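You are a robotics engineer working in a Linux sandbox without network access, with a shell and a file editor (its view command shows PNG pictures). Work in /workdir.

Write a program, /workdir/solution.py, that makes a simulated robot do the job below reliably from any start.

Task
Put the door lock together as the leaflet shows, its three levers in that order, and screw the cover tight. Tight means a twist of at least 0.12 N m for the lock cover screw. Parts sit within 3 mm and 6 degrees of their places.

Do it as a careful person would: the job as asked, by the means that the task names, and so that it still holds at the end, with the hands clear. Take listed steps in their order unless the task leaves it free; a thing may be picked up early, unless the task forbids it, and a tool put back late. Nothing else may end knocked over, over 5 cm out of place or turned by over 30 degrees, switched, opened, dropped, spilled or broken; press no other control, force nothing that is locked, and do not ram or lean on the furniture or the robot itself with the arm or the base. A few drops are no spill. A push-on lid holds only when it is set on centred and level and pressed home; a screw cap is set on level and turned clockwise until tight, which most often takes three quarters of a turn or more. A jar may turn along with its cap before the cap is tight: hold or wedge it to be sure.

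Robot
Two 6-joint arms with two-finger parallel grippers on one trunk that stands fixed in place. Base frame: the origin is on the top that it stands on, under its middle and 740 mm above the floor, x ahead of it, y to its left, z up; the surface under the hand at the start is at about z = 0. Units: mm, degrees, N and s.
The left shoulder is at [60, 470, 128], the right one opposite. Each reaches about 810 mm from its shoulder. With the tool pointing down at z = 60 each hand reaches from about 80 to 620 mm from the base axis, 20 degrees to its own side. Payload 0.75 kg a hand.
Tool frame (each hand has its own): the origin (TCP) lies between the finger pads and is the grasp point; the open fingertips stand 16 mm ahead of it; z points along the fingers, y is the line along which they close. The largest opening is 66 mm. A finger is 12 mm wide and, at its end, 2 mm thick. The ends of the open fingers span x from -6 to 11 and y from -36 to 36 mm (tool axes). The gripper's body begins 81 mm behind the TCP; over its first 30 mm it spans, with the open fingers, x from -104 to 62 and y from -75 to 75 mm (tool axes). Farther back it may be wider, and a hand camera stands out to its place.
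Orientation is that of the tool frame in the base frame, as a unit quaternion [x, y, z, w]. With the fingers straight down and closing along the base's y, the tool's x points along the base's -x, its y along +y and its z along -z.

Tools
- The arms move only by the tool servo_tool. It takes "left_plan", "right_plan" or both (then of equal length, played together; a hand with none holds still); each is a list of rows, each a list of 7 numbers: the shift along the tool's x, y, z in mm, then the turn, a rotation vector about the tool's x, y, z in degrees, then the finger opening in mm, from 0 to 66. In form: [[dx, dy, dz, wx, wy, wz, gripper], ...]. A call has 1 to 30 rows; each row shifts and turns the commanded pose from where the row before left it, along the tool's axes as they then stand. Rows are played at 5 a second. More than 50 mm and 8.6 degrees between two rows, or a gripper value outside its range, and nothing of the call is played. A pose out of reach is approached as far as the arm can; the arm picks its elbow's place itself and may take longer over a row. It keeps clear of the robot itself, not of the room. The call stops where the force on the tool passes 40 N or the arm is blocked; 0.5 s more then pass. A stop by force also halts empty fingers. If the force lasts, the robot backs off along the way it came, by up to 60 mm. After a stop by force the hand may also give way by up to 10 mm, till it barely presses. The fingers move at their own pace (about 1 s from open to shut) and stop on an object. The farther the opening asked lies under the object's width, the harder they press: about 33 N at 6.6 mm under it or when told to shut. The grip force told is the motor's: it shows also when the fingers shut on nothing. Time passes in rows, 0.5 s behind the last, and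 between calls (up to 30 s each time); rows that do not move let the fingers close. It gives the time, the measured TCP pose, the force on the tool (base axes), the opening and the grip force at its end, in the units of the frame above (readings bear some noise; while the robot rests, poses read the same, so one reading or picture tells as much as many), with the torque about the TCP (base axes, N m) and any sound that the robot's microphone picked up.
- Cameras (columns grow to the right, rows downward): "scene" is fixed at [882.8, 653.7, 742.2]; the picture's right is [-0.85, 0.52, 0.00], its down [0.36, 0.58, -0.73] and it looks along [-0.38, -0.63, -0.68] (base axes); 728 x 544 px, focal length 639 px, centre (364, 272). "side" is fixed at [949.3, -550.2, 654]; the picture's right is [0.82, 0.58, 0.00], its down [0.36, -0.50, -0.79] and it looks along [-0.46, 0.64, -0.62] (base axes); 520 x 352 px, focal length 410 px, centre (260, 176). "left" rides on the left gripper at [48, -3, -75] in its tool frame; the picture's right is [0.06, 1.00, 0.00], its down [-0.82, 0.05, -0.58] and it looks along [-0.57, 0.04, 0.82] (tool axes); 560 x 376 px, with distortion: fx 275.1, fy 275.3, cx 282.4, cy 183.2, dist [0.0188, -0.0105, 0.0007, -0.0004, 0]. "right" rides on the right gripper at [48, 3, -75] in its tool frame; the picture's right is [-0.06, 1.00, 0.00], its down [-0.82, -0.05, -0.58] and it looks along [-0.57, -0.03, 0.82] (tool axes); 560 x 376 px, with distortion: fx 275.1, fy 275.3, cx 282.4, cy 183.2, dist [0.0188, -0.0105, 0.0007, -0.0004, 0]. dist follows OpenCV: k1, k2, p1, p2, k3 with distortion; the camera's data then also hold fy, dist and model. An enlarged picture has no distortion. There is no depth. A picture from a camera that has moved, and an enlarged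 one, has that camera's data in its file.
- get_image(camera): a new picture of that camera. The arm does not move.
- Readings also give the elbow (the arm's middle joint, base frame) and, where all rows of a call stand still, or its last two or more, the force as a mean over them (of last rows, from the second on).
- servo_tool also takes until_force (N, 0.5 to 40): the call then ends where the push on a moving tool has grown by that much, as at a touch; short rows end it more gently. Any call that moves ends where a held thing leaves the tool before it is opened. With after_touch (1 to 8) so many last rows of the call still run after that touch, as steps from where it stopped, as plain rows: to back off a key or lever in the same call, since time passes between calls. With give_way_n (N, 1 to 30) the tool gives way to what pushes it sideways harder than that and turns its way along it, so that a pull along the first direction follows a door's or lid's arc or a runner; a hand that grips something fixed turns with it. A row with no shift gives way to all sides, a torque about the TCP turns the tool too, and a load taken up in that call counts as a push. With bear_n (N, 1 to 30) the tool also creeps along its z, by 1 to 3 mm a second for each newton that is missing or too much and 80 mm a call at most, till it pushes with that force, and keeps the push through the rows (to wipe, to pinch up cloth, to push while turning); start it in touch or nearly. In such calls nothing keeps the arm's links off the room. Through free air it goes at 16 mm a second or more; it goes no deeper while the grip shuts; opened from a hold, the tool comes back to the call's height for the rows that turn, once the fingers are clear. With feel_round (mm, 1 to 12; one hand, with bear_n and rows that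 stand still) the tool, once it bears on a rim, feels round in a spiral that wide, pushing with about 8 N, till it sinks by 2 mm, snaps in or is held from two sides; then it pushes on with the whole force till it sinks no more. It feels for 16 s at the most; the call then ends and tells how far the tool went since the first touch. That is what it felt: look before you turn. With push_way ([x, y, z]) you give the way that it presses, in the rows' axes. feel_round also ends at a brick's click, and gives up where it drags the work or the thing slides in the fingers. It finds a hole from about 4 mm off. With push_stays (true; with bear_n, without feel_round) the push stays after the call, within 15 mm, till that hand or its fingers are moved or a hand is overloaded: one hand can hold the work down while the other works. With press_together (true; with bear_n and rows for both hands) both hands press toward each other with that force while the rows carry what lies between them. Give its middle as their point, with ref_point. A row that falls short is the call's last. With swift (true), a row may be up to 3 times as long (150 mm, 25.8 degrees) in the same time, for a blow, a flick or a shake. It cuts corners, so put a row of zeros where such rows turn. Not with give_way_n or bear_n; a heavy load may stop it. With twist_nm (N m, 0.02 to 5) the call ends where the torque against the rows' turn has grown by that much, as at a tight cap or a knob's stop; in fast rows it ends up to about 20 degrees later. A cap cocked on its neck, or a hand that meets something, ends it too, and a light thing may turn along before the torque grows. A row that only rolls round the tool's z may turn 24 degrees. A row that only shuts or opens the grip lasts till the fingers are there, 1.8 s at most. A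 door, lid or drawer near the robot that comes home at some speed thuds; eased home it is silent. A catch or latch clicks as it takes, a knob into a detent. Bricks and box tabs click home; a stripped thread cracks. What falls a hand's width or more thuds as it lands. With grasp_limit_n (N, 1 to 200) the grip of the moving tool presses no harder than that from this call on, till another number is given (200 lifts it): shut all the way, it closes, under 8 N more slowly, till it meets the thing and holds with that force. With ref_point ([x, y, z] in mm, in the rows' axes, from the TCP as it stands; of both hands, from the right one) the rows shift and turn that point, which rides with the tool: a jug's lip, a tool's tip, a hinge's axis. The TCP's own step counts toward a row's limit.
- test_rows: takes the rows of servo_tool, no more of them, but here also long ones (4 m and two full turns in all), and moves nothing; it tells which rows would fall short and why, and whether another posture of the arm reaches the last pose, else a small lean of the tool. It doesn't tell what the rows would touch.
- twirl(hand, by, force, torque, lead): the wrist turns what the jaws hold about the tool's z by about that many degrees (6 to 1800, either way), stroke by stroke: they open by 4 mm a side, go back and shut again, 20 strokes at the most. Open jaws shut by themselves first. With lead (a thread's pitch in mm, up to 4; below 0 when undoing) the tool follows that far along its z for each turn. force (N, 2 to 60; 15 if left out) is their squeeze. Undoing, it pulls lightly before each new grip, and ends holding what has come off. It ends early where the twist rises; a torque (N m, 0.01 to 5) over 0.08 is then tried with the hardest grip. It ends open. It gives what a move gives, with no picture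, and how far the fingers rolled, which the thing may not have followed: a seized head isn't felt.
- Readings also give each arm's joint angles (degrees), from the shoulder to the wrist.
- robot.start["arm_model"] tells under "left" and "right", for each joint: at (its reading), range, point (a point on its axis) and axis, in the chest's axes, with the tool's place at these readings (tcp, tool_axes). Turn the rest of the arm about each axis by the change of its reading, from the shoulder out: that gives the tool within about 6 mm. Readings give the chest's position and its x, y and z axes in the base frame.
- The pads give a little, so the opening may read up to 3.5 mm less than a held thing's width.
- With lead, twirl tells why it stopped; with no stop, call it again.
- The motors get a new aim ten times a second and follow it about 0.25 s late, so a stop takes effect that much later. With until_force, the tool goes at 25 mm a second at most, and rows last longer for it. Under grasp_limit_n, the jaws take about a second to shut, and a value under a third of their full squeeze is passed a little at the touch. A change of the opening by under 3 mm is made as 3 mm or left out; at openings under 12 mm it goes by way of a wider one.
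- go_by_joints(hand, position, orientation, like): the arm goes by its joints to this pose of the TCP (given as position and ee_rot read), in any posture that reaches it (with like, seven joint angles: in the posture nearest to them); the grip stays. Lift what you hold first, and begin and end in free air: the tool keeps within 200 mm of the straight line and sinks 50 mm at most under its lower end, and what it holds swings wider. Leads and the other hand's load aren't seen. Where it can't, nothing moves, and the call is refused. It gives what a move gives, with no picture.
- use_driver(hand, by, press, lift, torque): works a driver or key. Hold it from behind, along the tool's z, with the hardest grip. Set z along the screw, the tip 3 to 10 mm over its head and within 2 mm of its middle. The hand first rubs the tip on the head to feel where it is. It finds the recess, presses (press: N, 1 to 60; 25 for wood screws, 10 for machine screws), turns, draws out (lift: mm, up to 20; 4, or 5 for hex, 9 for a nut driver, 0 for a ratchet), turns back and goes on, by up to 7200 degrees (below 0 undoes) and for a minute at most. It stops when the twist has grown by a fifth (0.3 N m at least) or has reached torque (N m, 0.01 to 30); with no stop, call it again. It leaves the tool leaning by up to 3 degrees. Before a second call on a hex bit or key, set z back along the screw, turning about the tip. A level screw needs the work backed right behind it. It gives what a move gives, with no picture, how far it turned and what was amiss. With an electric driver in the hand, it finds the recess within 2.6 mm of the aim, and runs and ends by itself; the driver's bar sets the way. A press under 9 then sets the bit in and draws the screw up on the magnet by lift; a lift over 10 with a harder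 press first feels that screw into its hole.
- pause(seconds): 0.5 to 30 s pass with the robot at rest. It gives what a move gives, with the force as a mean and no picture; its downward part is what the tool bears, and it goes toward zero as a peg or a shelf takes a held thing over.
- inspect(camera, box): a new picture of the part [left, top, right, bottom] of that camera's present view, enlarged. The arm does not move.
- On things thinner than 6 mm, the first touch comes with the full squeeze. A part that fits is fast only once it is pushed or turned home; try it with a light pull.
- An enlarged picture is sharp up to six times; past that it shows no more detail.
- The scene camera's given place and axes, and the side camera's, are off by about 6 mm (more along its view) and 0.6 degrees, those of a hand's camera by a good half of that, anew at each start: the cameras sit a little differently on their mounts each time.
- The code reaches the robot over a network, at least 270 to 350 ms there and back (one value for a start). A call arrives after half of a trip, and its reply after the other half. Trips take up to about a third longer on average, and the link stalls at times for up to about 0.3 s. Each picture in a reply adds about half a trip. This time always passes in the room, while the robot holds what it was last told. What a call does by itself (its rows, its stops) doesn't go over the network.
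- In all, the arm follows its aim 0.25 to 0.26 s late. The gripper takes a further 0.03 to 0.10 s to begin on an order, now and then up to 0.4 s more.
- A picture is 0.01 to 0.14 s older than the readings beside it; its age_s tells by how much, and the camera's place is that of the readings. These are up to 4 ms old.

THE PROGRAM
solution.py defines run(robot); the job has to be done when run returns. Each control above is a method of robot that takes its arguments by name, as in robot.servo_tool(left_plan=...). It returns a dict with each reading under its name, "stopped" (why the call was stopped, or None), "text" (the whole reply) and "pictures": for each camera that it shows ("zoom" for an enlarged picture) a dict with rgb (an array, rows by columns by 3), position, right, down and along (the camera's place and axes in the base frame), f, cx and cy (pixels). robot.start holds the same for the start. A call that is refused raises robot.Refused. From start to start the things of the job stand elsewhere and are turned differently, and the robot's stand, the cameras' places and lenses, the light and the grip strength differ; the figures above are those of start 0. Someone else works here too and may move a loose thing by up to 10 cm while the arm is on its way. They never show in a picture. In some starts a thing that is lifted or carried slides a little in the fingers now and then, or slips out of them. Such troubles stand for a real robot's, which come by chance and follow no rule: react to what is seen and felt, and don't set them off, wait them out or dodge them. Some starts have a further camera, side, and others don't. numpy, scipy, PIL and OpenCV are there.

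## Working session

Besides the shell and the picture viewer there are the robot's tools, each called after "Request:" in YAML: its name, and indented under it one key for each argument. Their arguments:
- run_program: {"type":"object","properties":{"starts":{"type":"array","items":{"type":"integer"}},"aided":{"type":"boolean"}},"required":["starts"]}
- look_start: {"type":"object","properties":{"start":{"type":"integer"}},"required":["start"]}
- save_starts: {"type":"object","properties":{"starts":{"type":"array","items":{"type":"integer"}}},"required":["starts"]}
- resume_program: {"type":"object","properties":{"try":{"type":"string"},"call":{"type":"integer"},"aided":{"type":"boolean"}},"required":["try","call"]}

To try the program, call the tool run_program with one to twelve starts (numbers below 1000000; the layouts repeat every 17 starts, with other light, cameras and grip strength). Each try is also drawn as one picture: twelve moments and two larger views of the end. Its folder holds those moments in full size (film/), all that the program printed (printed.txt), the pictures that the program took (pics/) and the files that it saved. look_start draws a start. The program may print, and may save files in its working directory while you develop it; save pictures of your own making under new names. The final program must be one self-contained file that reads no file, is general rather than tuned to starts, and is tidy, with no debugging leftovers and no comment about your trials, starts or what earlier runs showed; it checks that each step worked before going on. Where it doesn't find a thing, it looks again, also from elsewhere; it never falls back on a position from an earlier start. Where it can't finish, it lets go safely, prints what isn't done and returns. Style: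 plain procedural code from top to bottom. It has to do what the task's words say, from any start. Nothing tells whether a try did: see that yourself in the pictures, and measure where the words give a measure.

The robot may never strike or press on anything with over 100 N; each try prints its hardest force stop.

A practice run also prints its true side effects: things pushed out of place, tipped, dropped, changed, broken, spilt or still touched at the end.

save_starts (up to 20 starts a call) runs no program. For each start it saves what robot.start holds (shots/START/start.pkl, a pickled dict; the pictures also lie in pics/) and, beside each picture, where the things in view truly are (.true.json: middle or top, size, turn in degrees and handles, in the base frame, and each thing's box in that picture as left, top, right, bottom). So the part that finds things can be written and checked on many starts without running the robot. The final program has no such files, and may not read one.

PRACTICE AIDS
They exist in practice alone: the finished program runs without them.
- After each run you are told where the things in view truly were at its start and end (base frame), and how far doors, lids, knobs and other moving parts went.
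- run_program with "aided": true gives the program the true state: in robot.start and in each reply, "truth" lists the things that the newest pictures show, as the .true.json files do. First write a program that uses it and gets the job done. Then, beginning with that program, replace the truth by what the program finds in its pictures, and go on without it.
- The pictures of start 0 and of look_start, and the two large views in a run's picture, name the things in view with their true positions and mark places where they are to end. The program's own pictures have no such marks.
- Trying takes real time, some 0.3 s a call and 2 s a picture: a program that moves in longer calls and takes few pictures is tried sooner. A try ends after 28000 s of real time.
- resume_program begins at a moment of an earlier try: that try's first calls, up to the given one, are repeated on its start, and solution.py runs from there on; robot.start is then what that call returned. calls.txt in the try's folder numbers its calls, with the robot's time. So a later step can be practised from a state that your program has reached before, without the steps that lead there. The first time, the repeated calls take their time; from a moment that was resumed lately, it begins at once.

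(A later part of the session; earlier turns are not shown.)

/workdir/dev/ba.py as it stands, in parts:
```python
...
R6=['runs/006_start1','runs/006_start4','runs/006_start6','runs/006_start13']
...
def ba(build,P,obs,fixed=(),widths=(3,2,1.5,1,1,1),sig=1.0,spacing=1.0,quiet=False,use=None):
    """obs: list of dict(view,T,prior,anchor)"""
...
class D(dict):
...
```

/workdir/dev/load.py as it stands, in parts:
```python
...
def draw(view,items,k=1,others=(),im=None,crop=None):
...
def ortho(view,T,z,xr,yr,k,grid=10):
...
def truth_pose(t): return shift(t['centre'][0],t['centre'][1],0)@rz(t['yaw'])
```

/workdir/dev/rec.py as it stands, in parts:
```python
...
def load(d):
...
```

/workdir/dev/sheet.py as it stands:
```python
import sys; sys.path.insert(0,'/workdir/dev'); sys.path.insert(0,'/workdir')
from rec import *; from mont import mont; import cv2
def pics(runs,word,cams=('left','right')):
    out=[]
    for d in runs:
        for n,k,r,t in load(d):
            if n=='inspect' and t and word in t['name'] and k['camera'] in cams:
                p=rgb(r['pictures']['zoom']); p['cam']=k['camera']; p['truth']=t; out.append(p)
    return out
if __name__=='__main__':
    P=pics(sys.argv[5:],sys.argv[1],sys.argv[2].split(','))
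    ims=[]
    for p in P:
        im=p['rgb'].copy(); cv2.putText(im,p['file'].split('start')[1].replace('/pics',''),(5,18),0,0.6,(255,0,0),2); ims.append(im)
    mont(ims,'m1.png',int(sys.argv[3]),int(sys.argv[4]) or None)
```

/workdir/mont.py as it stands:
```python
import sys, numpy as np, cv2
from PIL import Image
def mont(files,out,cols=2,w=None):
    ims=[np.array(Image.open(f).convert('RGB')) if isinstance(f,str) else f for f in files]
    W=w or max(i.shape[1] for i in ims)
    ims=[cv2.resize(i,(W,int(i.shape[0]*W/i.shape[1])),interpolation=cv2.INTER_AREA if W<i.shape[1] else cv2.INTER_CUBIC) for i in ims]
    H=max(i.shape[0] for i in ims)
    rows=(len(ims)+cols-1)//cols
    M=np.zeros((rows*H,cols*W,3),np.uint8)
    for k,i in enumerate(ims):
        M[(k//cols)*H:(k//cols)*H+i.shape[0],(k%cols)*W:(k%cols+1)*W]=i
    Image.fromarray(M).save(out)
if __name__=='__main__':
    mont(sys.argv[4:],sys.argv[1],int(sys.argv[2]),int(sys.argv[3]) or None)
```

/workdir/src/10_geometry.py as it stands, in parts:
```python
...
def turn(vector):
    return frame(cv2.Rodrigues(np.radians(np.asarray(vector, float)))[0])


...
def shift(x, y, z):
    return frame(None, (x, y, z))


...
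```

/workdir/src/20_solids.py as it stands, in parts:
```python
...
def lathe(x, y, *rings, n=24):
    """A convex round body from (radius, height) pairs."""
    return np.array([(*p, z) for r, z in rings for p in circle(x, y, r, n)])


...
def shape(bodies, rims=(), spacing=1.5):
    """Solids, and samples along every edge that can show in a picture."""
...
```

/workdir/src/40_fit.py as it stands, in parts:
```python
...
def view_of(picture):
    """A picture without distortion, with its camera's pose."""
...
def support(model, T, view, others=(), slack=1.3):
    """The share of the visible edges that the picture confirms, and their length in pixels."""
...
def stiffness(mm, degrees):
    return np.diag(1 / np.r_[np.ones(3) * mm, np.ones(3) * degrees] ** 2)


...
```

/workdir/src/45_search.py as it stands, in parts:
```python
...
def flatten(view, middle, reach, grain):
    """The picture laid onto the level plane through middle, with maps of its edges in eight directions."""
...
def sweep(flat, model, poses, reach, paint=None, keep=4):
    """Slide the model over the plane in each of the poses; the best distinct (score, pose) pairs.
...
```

View /workdir/m1.png

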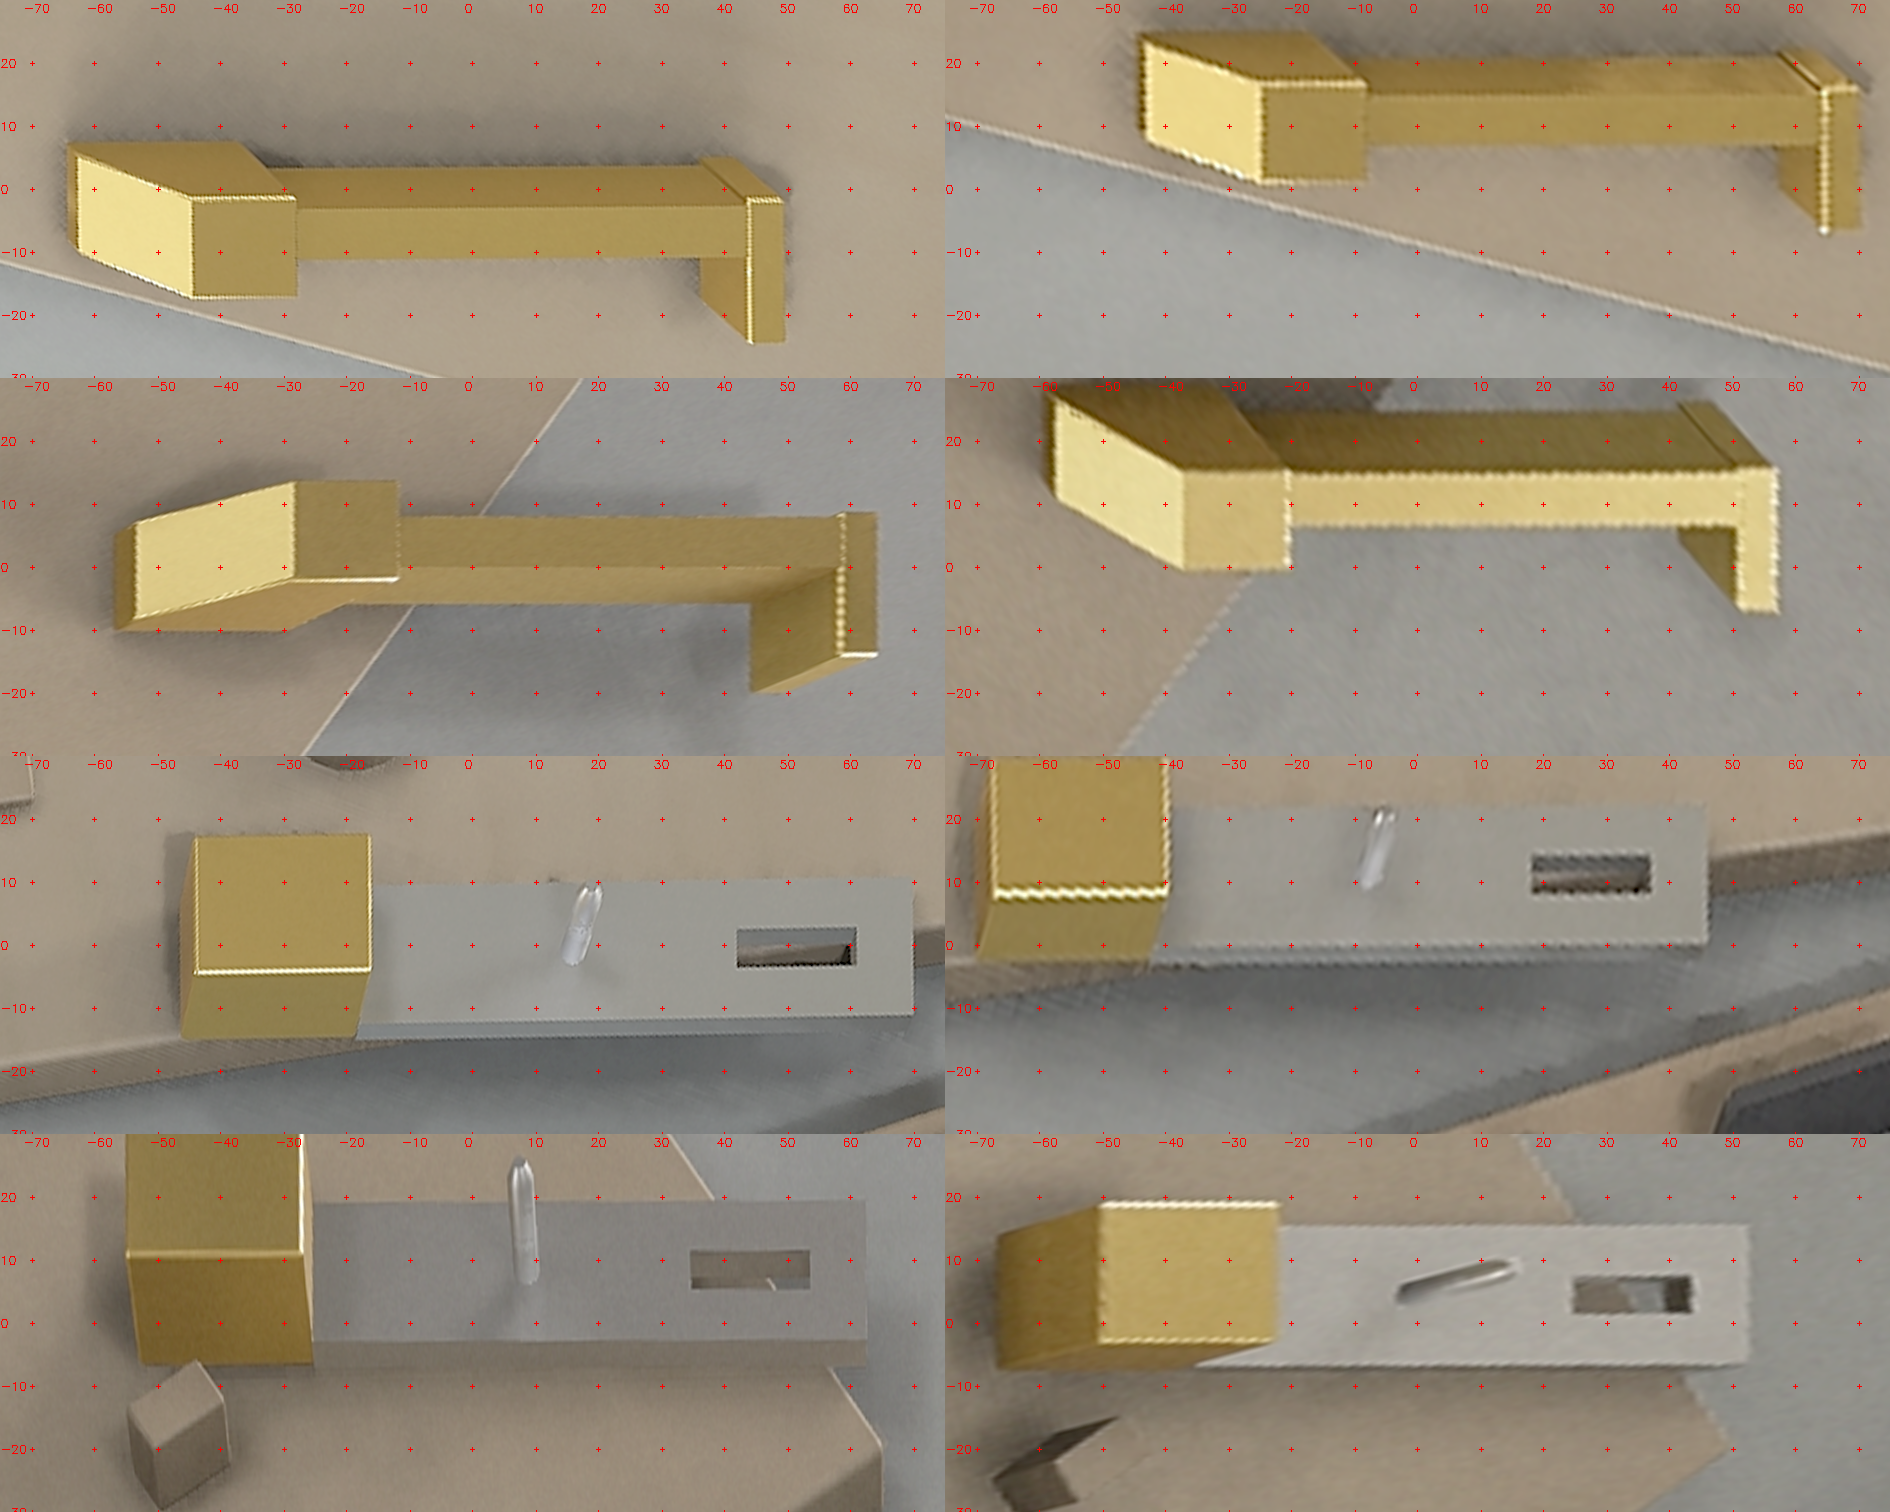

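```bash
cd /workdir && cat > dev/measure.py <<'E'
from ba import *
def gather(m,word,cams,poses,least=.45,runs=R6,grain=.8,reach=35,test=None):
    obs=[]
    for p in pics(runs,word,cams):
        t=p['truth']
        if test and not test(t): continue
        v=view_of(p); hand=p['cam'] in('left','right'); c=np.array(t['centre'])
        fl=flatten(v,c,reach+max(t['size'])*.7,grain); best=None
        for s,T in sweep(fl,m,poses(t),reach,keep=5):
            pr=stiffness(10,5 if hand or t['tilt']>2 else .7)
            T,_=fit(m,T,[v],pr,2); s=support(m,T,v,slack=2)[0]
            if best is None or s>best[0]: best=s,T
        if best[0]>least: obs.append(dict(view=v,T=best[1],prior=pr,anchor=best[1],p=p))
        else: print('drop',p['file'],round(best[0],2))
    return obs
def show(m,obs,out='m1.png',n=12,k=3,crop=20,cols=4):
    print([round(support(m,o['T'],o['view'])[0],2) for o in obs])
    pick=obs[::max(1,len(obs)//n)][:n]
    mont([draw(o['view'],[(m,o['T'])],k,crop=crop) for o in pick],out,cols,1920//cols)
def tilts(t,off=(0,0,0),yaws=range(-6,7,3)):
    a=t['tilt']; c=t['centre']
    tl=[np.eye(4)] if a<2 else [turn((a*np.cos(b),a*np.sin(b),0)) for b in np.radians(np.arange(0,360,45))]
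    return [shift(*c)@rz(t['yaw']+y)@R@shift(*off) for y in yaws for R in tl]
E
cat > dev/m_bolts.py <<'E'
from measure import *
def side(outline,y0,y1): return np.array([(x,y,z) for y in (y0,y1) for x,z in outline],float)
def latch(P):
    p=D(P)
    return [side([(-54,0),(p.h1,0),(p.h1,p.hh),(p.bx,p.hh),(-54,p.bz)],-p.hw,p.hw),box(p.h1-1,p.t0+1,-p.sw,p.sw,0,p.sh),box(p.t0,p.t1,p.ty0,p.ty1,0,p.th)],[]
def dead(P):
    p=D(P)
    return [box(-58,p.h1,-p.hw,p.hw,0,p.hh),box(p.h1-1,p.t1,-p.tw,p.tw,0,p.th),lathe(p.sx,p.sy,(p.sr,1),(p.sr,p.ss),(p.st,p.sh))],[rim([(p.a,-p.w),(p.b,-p.w),(p.b,p.w),(p.a,p.w)],p.th)]
if __name__=='__main__':
    P=dict(h1=-26,hh=13,bx=-42,bz=2.5,hw=8,sw=4,sh=9.5,t0=49,t1=54,ty0=-18,ty1=4.3,th=10)
    obs=gather(shape(*latch(P)),'latch bolt',('scene','side','right'),lambda t:tilts(t,(0,5,-6.5)))
    for k in range(2): P,m=ba(latch,P,obs,fixed=('t1',),sig=2)
    show(m,obs,'m2.png',8)
    P=dict(h1=-30,hw=11,hh=13,t1=58,tw=11,th=3,sx=4,sy=0,sr=2,ss=13,st=1,sh=15,a=30,b=49,w=3)
    obs=gather(shape(*dead(P)),'dead bolt',('scene','side','right'),lambda t:tilts(t,(0,0,-7.5)))
    for k in range(2): P,m=ba(dead,P,obs,fixed=('t1',),sig=2)
    show(m,obs,'m1.png',8)
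    mont(['m2.png','m1.png'],'m1.png',1)
E
cd /workdir && time python dev/m_bolts.py
```

```text
h1=-25.85 hh=12.05 bx=-42.82 bz=2.10 hw=7.99 sw=4.07 sh=9.28 t0=47.97 ty0=-17.95 ty1=4.92 th=8.99
h1=-25.85 hh=12.03 bx=-42.84 bz=2.09 hw=7.99 sw=4.07 sh=9.28 t0=47.93 ty0=-17.96 ty1=4.97 th=8.96
[0.83, 0.78, 0.92, 0.83, 0.82, 0.72, 0.84, 0.86, 0.77, 0.85, 0.82, 0.85, 0.85, 0.82, 0.85, 0.81]
h1=-30.49 hw=10.89 hh=12.49 tw=11.08 th=2.94 sx=4.16 sy=0.04 sr=1.76 ss=12.95? st=0.95? sh=15.06? a=30.06 b=48.91 w=2.88
h1=-30.56 hw=10.89 hh=12.49 tw=11.08 th=2.94 sx=4.25 sy=0.12 sr=1.72 ss=12.75? st=0.93? sh=15.00? a=30.07 b=48.92 w=2.88
[0.73, 0.73, 0.89, 0.76, 0.78, 0.92, 0.84, 0.43, 0.58, 0.76, 0.9, 0.75, 0.7, 0.83, 0.8, 0.84]
real	0m7.844s
user	0m7.856s
sys	0m0.228s
```

View /workdir/m1.png

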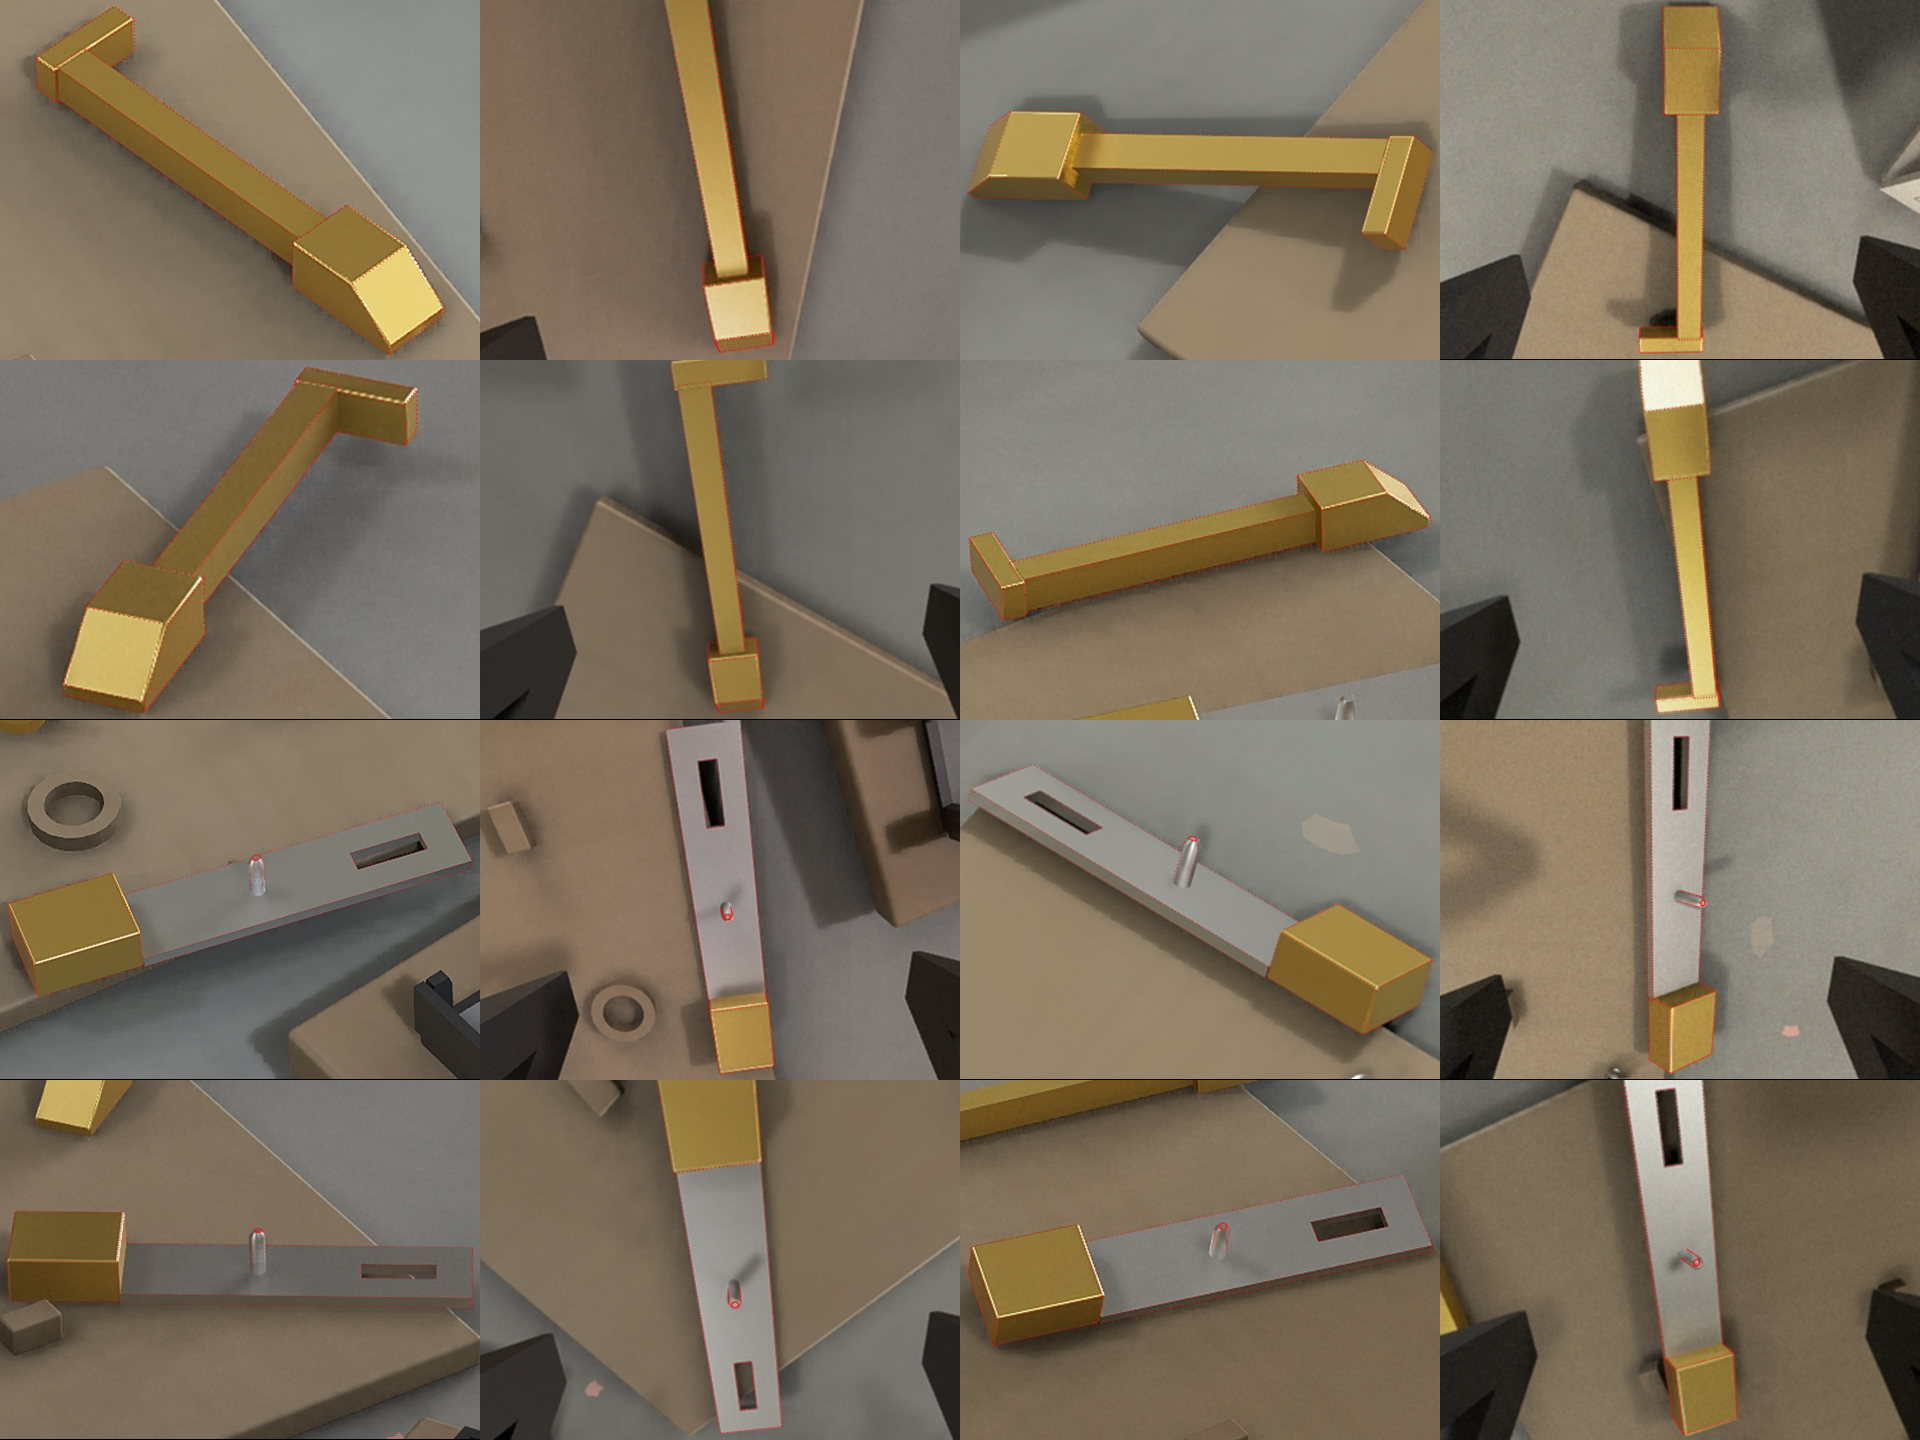

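```bash
cd /workdir && python dev/sheet.py "follower" right,scene,side 4 480 runs/006_start{1,4,6,13} && cp m1.png m2.png && python dev/sheet.py "spring" right,scene 4 480 runs/006_start{1,4} && cp m1.png m3.png && python dev/sheet.py "lever" right,scene 4 480 runs/006_start{1,4} && python mont.py m1.png 1 1920 m3.png m1.png
```

```text
(no output)
```

View /workdir/m2.png

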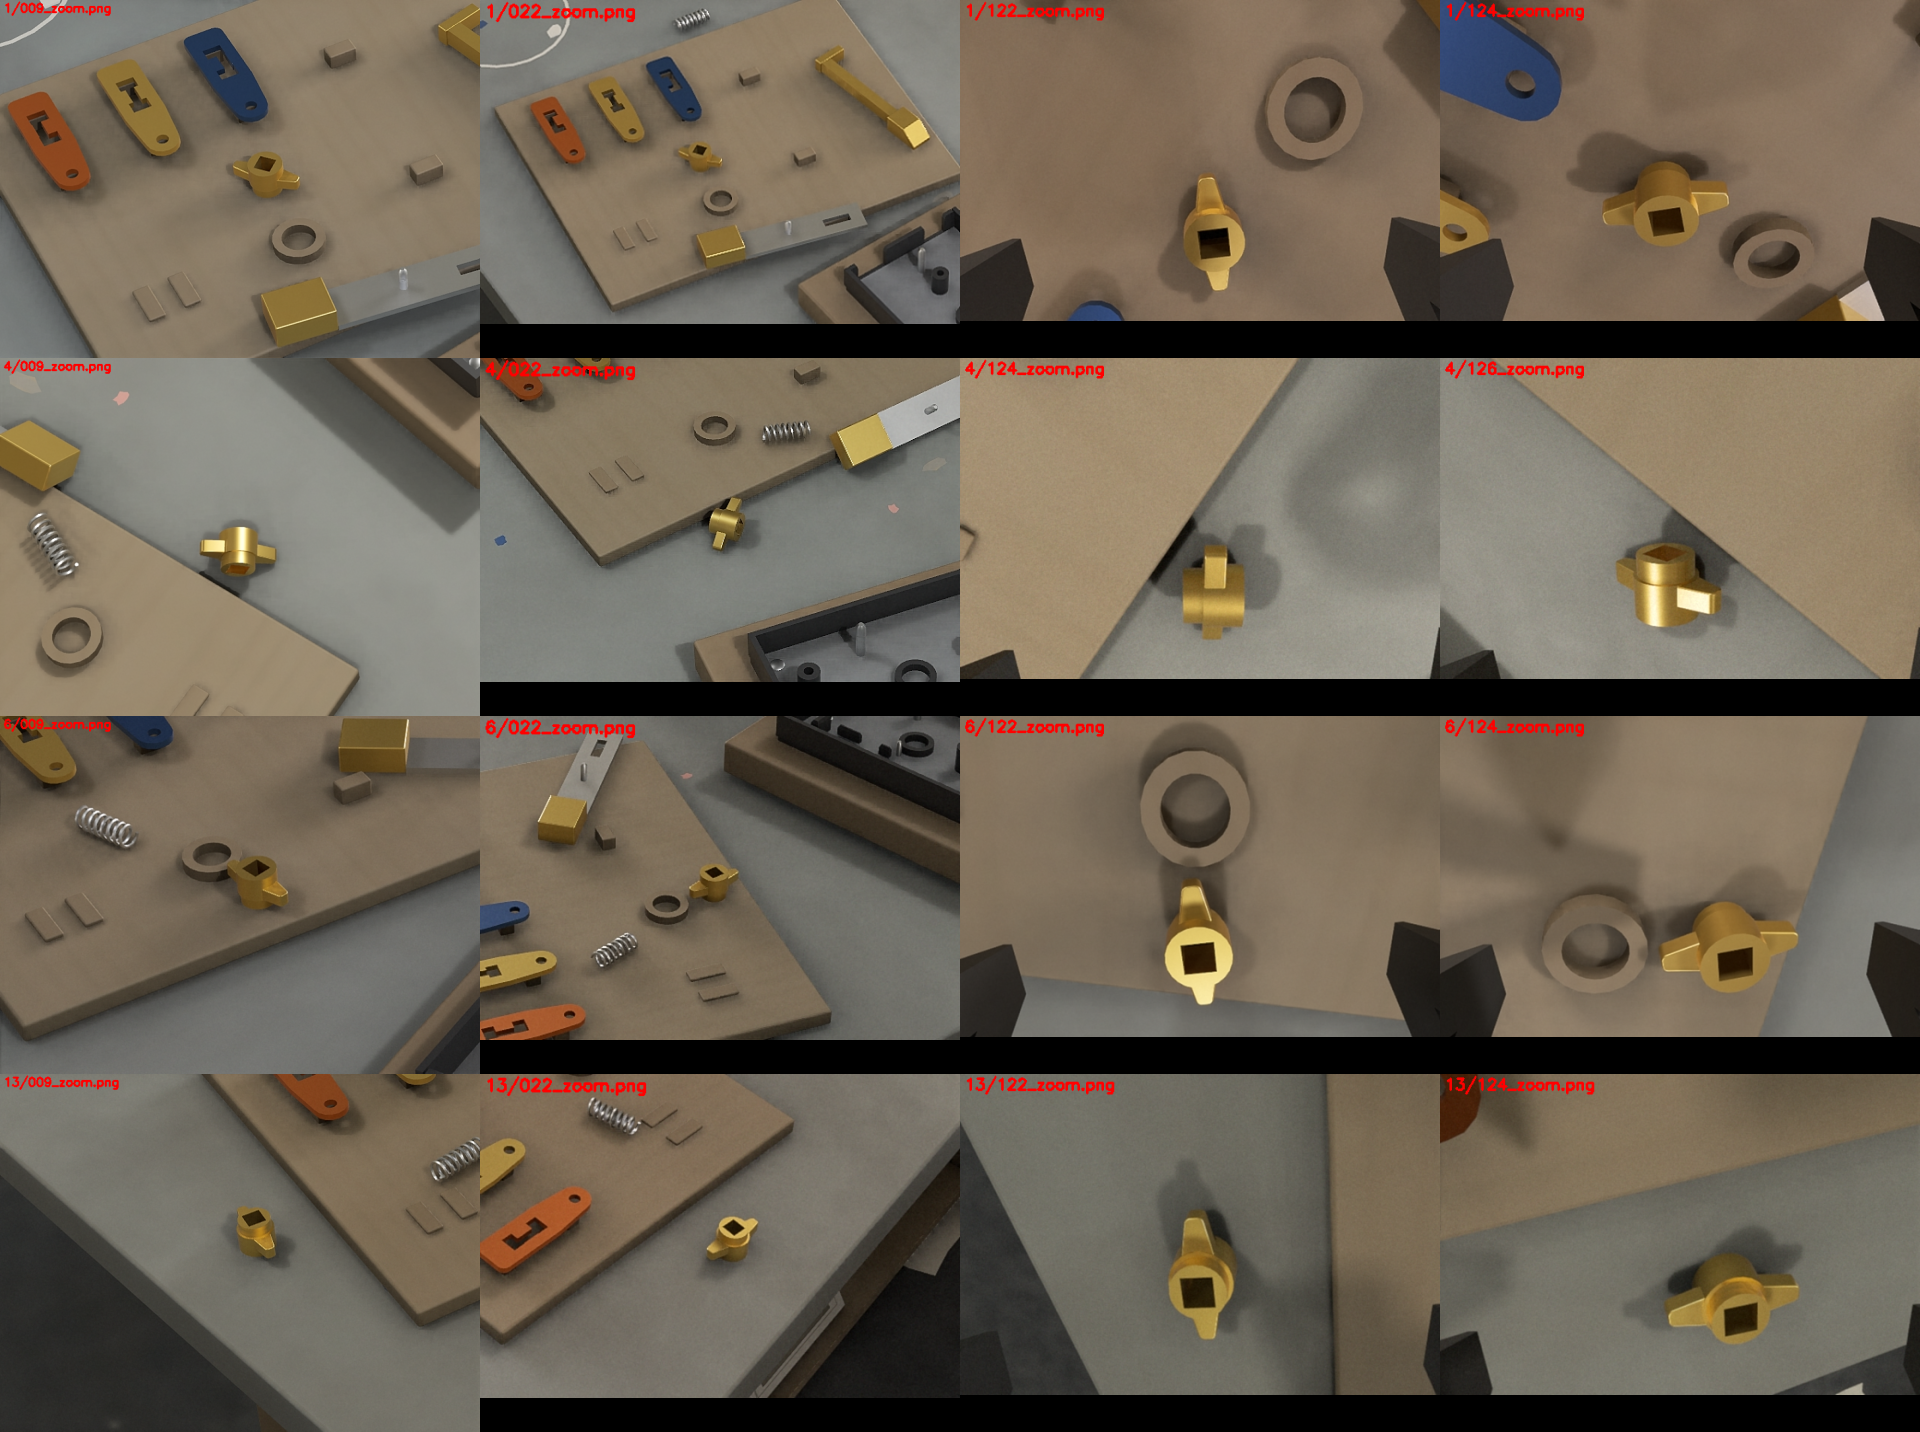

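View /workdir/m1.png

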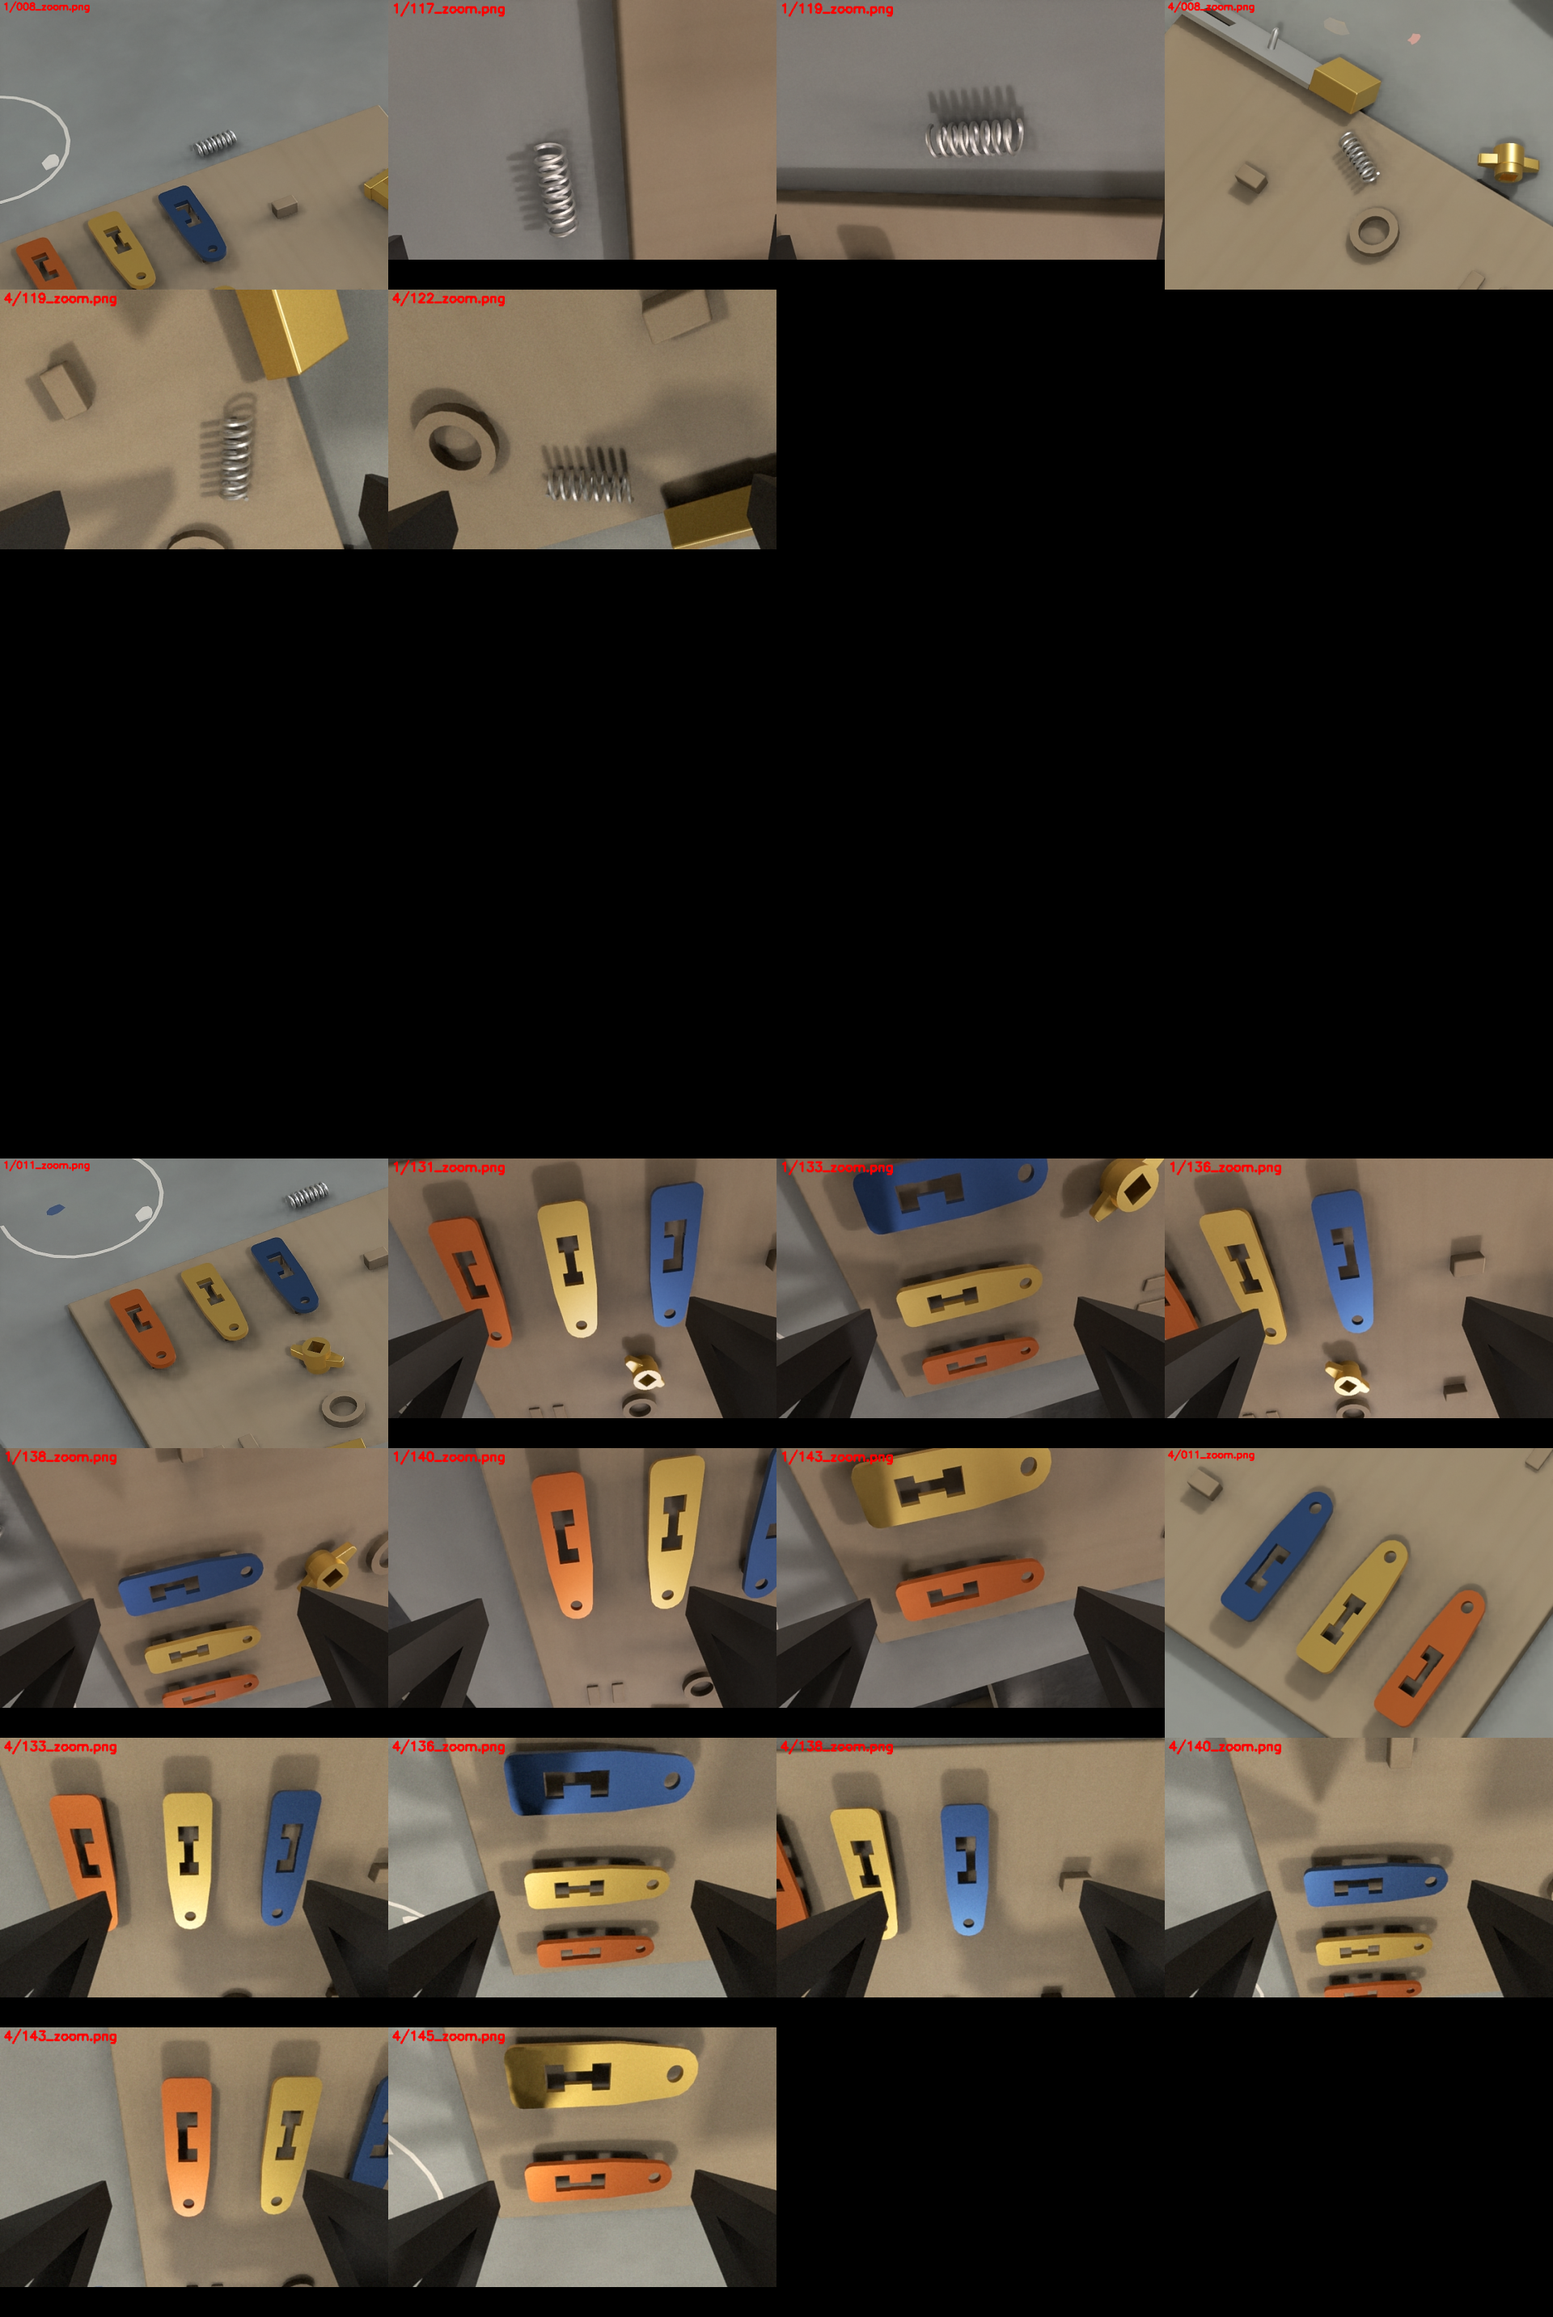

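```bash
cd /workdir && cat > /tmp/a.py <<'E'
import json,glob
for s in range(17):
    T={}
    for f in glob.glob(f'shots/{s}/pics/*.true.json'):
        for t in json.load(open(f))['things']: T[(t['name'],tuple(t['centre']))]=t
    o=[]
    for (n,c),t in sorted(T.items()):
        if any(k in n for k in('bolt','spring','follower','screw','case')) or n=='lock cover': o.append('%s(%d,%d,%d;%d,%d)'%(n.split()[-1][:4] if 'bolt' not in n else n[:4],*c,t['yaw'],t['tilt']))
    print(s,' '.join(o))
E
python /tmp/a.py
```

```text
0 dead(430,-220,25;90,0) latc(326,-237,14;140,9) spri(382,-165,14;77,0) cove(500,390,19;-101,9) scre(458,172,4;117,76) scre(483,269,13;119,75) case(482,22,25;-151,0) scre(380,346,57;-78,83) foll(405,-319,17;-101,0)
1 dead(495,-170,17;166,0) latc(370,-244,16;-81,0) spri(434,-394,5;-4,149) cove(552,199,23;-59,9) scre(436,218,13;-137,75) scre(451,340,12;77,71) case(441,-27,25;94,0) scre(392,279,57;-71,83) foll(507,-259,17;126,0)
2 dead(440,-289,22;90,8) latc(331,-230,11;78,5) spri(608,-120,14;80,0) cove(595,267,18;-125,9) scre(397,199,7;-89,180) scre(457,316,13;150,75) case(457,37,25;-11,0) scre(393,370,57;-88,83) foll(387,-158,17;27,0)
3 dead(577,-199,18;-88,3) latc(323,-205,11;80,5) spri(397,-239,14;19,0) cove(606,347,19;110,10) scre(456,307,13;-36,75) scre(459,358,13;-179,75) case(505,41,25;-29,0) scre(410,339,57;-88,83) foll(497,-177,17;166,0)
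4 dead(363,-175,13;178,40) latc(287,-359,14;26,8) spri(438,-207,14;-26,0) cove(606,325,20;64,10) scre(463,214,13;-177,75) scre(515,193,13;-7,75) case(498,-6,25;-13,0) scre(412,316,57;-79,83) foll(504,-170,8;33,90)
5 dead(435,-206,25;79,25) latc(344,-125,16;-124,0) spri(540,-108,14;113,0) cove(602,436,18;-31,9) scre(481,248,4;-5,75) scre(602,278,13;-130,75) case(403,101,25;-172,0) scre(427,429,57;-94,83) foll(507,-167,17;-174,0)
6 dead(401,-149,17;129,0) latc(329,-244,16;-160,0) spri(539,-228,14;97,0) cove(537,288,24;92,0) scre(464,365,13;82,75) scre(595,173,4;-160,76) case(508,24,25;-168,0) scre(401,341,57;-83,83) foll(528,-152,17;-92,0)
7 dead(432,-342,8;-3,0) latc(380,-155,16;2,0) spri(587,-212,14;63,0) cove(519,302,23;-92,6) scre(521,176,13;151,75) scre(603,299,13;54,75) case(528,20,25;-164,0) scre(397,308,57;-80,83) foll(432,-224,17;-103,0)
8 dead(578,-127,18;-25,3) latc(254,-174,7;-102,0) spri(508,-115,14;-130,0) cove(555,308,24;118,0) scre(444,319,13;-111,75) scre(455,359,13;-97,75) case(475,86,25;-3,0) scre(408,416,57;-86,83) foll(461,-128,17;4,0)
9 dead(483,-199,17;156,0) latc(322,-321,12;40,6) spri(536,-286,14;74,0) cove(576,269,23;-57,5) scre(453,250,13;174,75) scre(460,282,13;-68,75) case(436,15,25;174,0) scre(430,335,57;-101,83) foll(591,-296,17;15,0)
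10 dead(439,-182,17;94,0) latc(308,-267,13;-3,7) spri(393,-154,14;18,0) cove(566,372,22;-26,11) scre(441,369,13;135,75) scre(588,260,13;-56,75) case(509,35,25;-40,0) scre(389,356,57;-76,83) foll(408,-230,17;-81,0)
11 dead(606,-189,17;1,0) latc(379,-313,16;0,0) spri(610,-134,14;73,0) cove(540,252,23;-153,5) scre(418,189,13;-112,75) scre(425,325,13;85,75) case(422,34,25;-79,0) scre(380,339,57;-84,83) foll(466,-146,17;-25,0)
12 dead(574,-129,16;61,7) latc(372,-265,16;130,0) spri(578,-179,15;177,6) cove(606,211,17;105,10) scre(441,232,13;-109,75) scre(461,348,13;-175,75) case(423,36,25;3,0) scre(391,325,57;-82,83) foll(514,-122,9;90,16)
13 dead(387,-247,20;157,22) latc(352,-331,16;-20,0) spri(545,-221,14;2,0) cove(566,251,20;144,9) scre(404,299,13;-161,75) scre(439,189,4;-121,76) case(520,28,25;-80,0) scre(386,369,57;-92,83) foll(634,-249,8;78,180)
14 dead(377,-82,18;-153,15) latc(357,-243,16;89,0) spri(589,-177,14;-76,0) cove(597,353,20;-50,9) scre(438,386,13;-34,75) case(506,77,25;175,0) scre(403,433,57;-87,83) foll(472,-178,17;107,0)
15 dead(490,-225,20;-159,21) latc(242,-247,7;-94,0) spri(394,-162,14;-56,0) cove(551,375,21;-85,9) scre(520,228,13;-35,75) scre(582,262,13;-54,75) case(499,16,25;-15,0) scre(402,351,57;-82,83) foll(462,-157,17;-58,0)
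16 dead(441,-256,25;113,0) latc(329,-243,15;143,14) spri(585,-164,14;9,0) cove(604,376,21;-146,10) scre(483,307,13;-29,75) scre(548,195,4;-64,76) case(440,33,25;12,0) scre(421,347,57;-78,83) foll(504,-227,17;28,0)
```

```bash
cd /workdir && cat > /tmp/a.py <<'E'
import sys; sys.path.insert(0,'/workdir/dev')
from ba import *
p=pics(['runs/006_start4'],'brass',('scene',))[0]; t=p['truth']
a=ortho(view_of(p),truth_pose(t),20,(-50,50),(-65,65),7,5)
a=cv2.rotate(a,cv2.ROTATE_90_CLOCKWISE) if 0 else a
mont([a],'m1.png',1)
E
python /tmp/a.py
```

```text
(no output)
```

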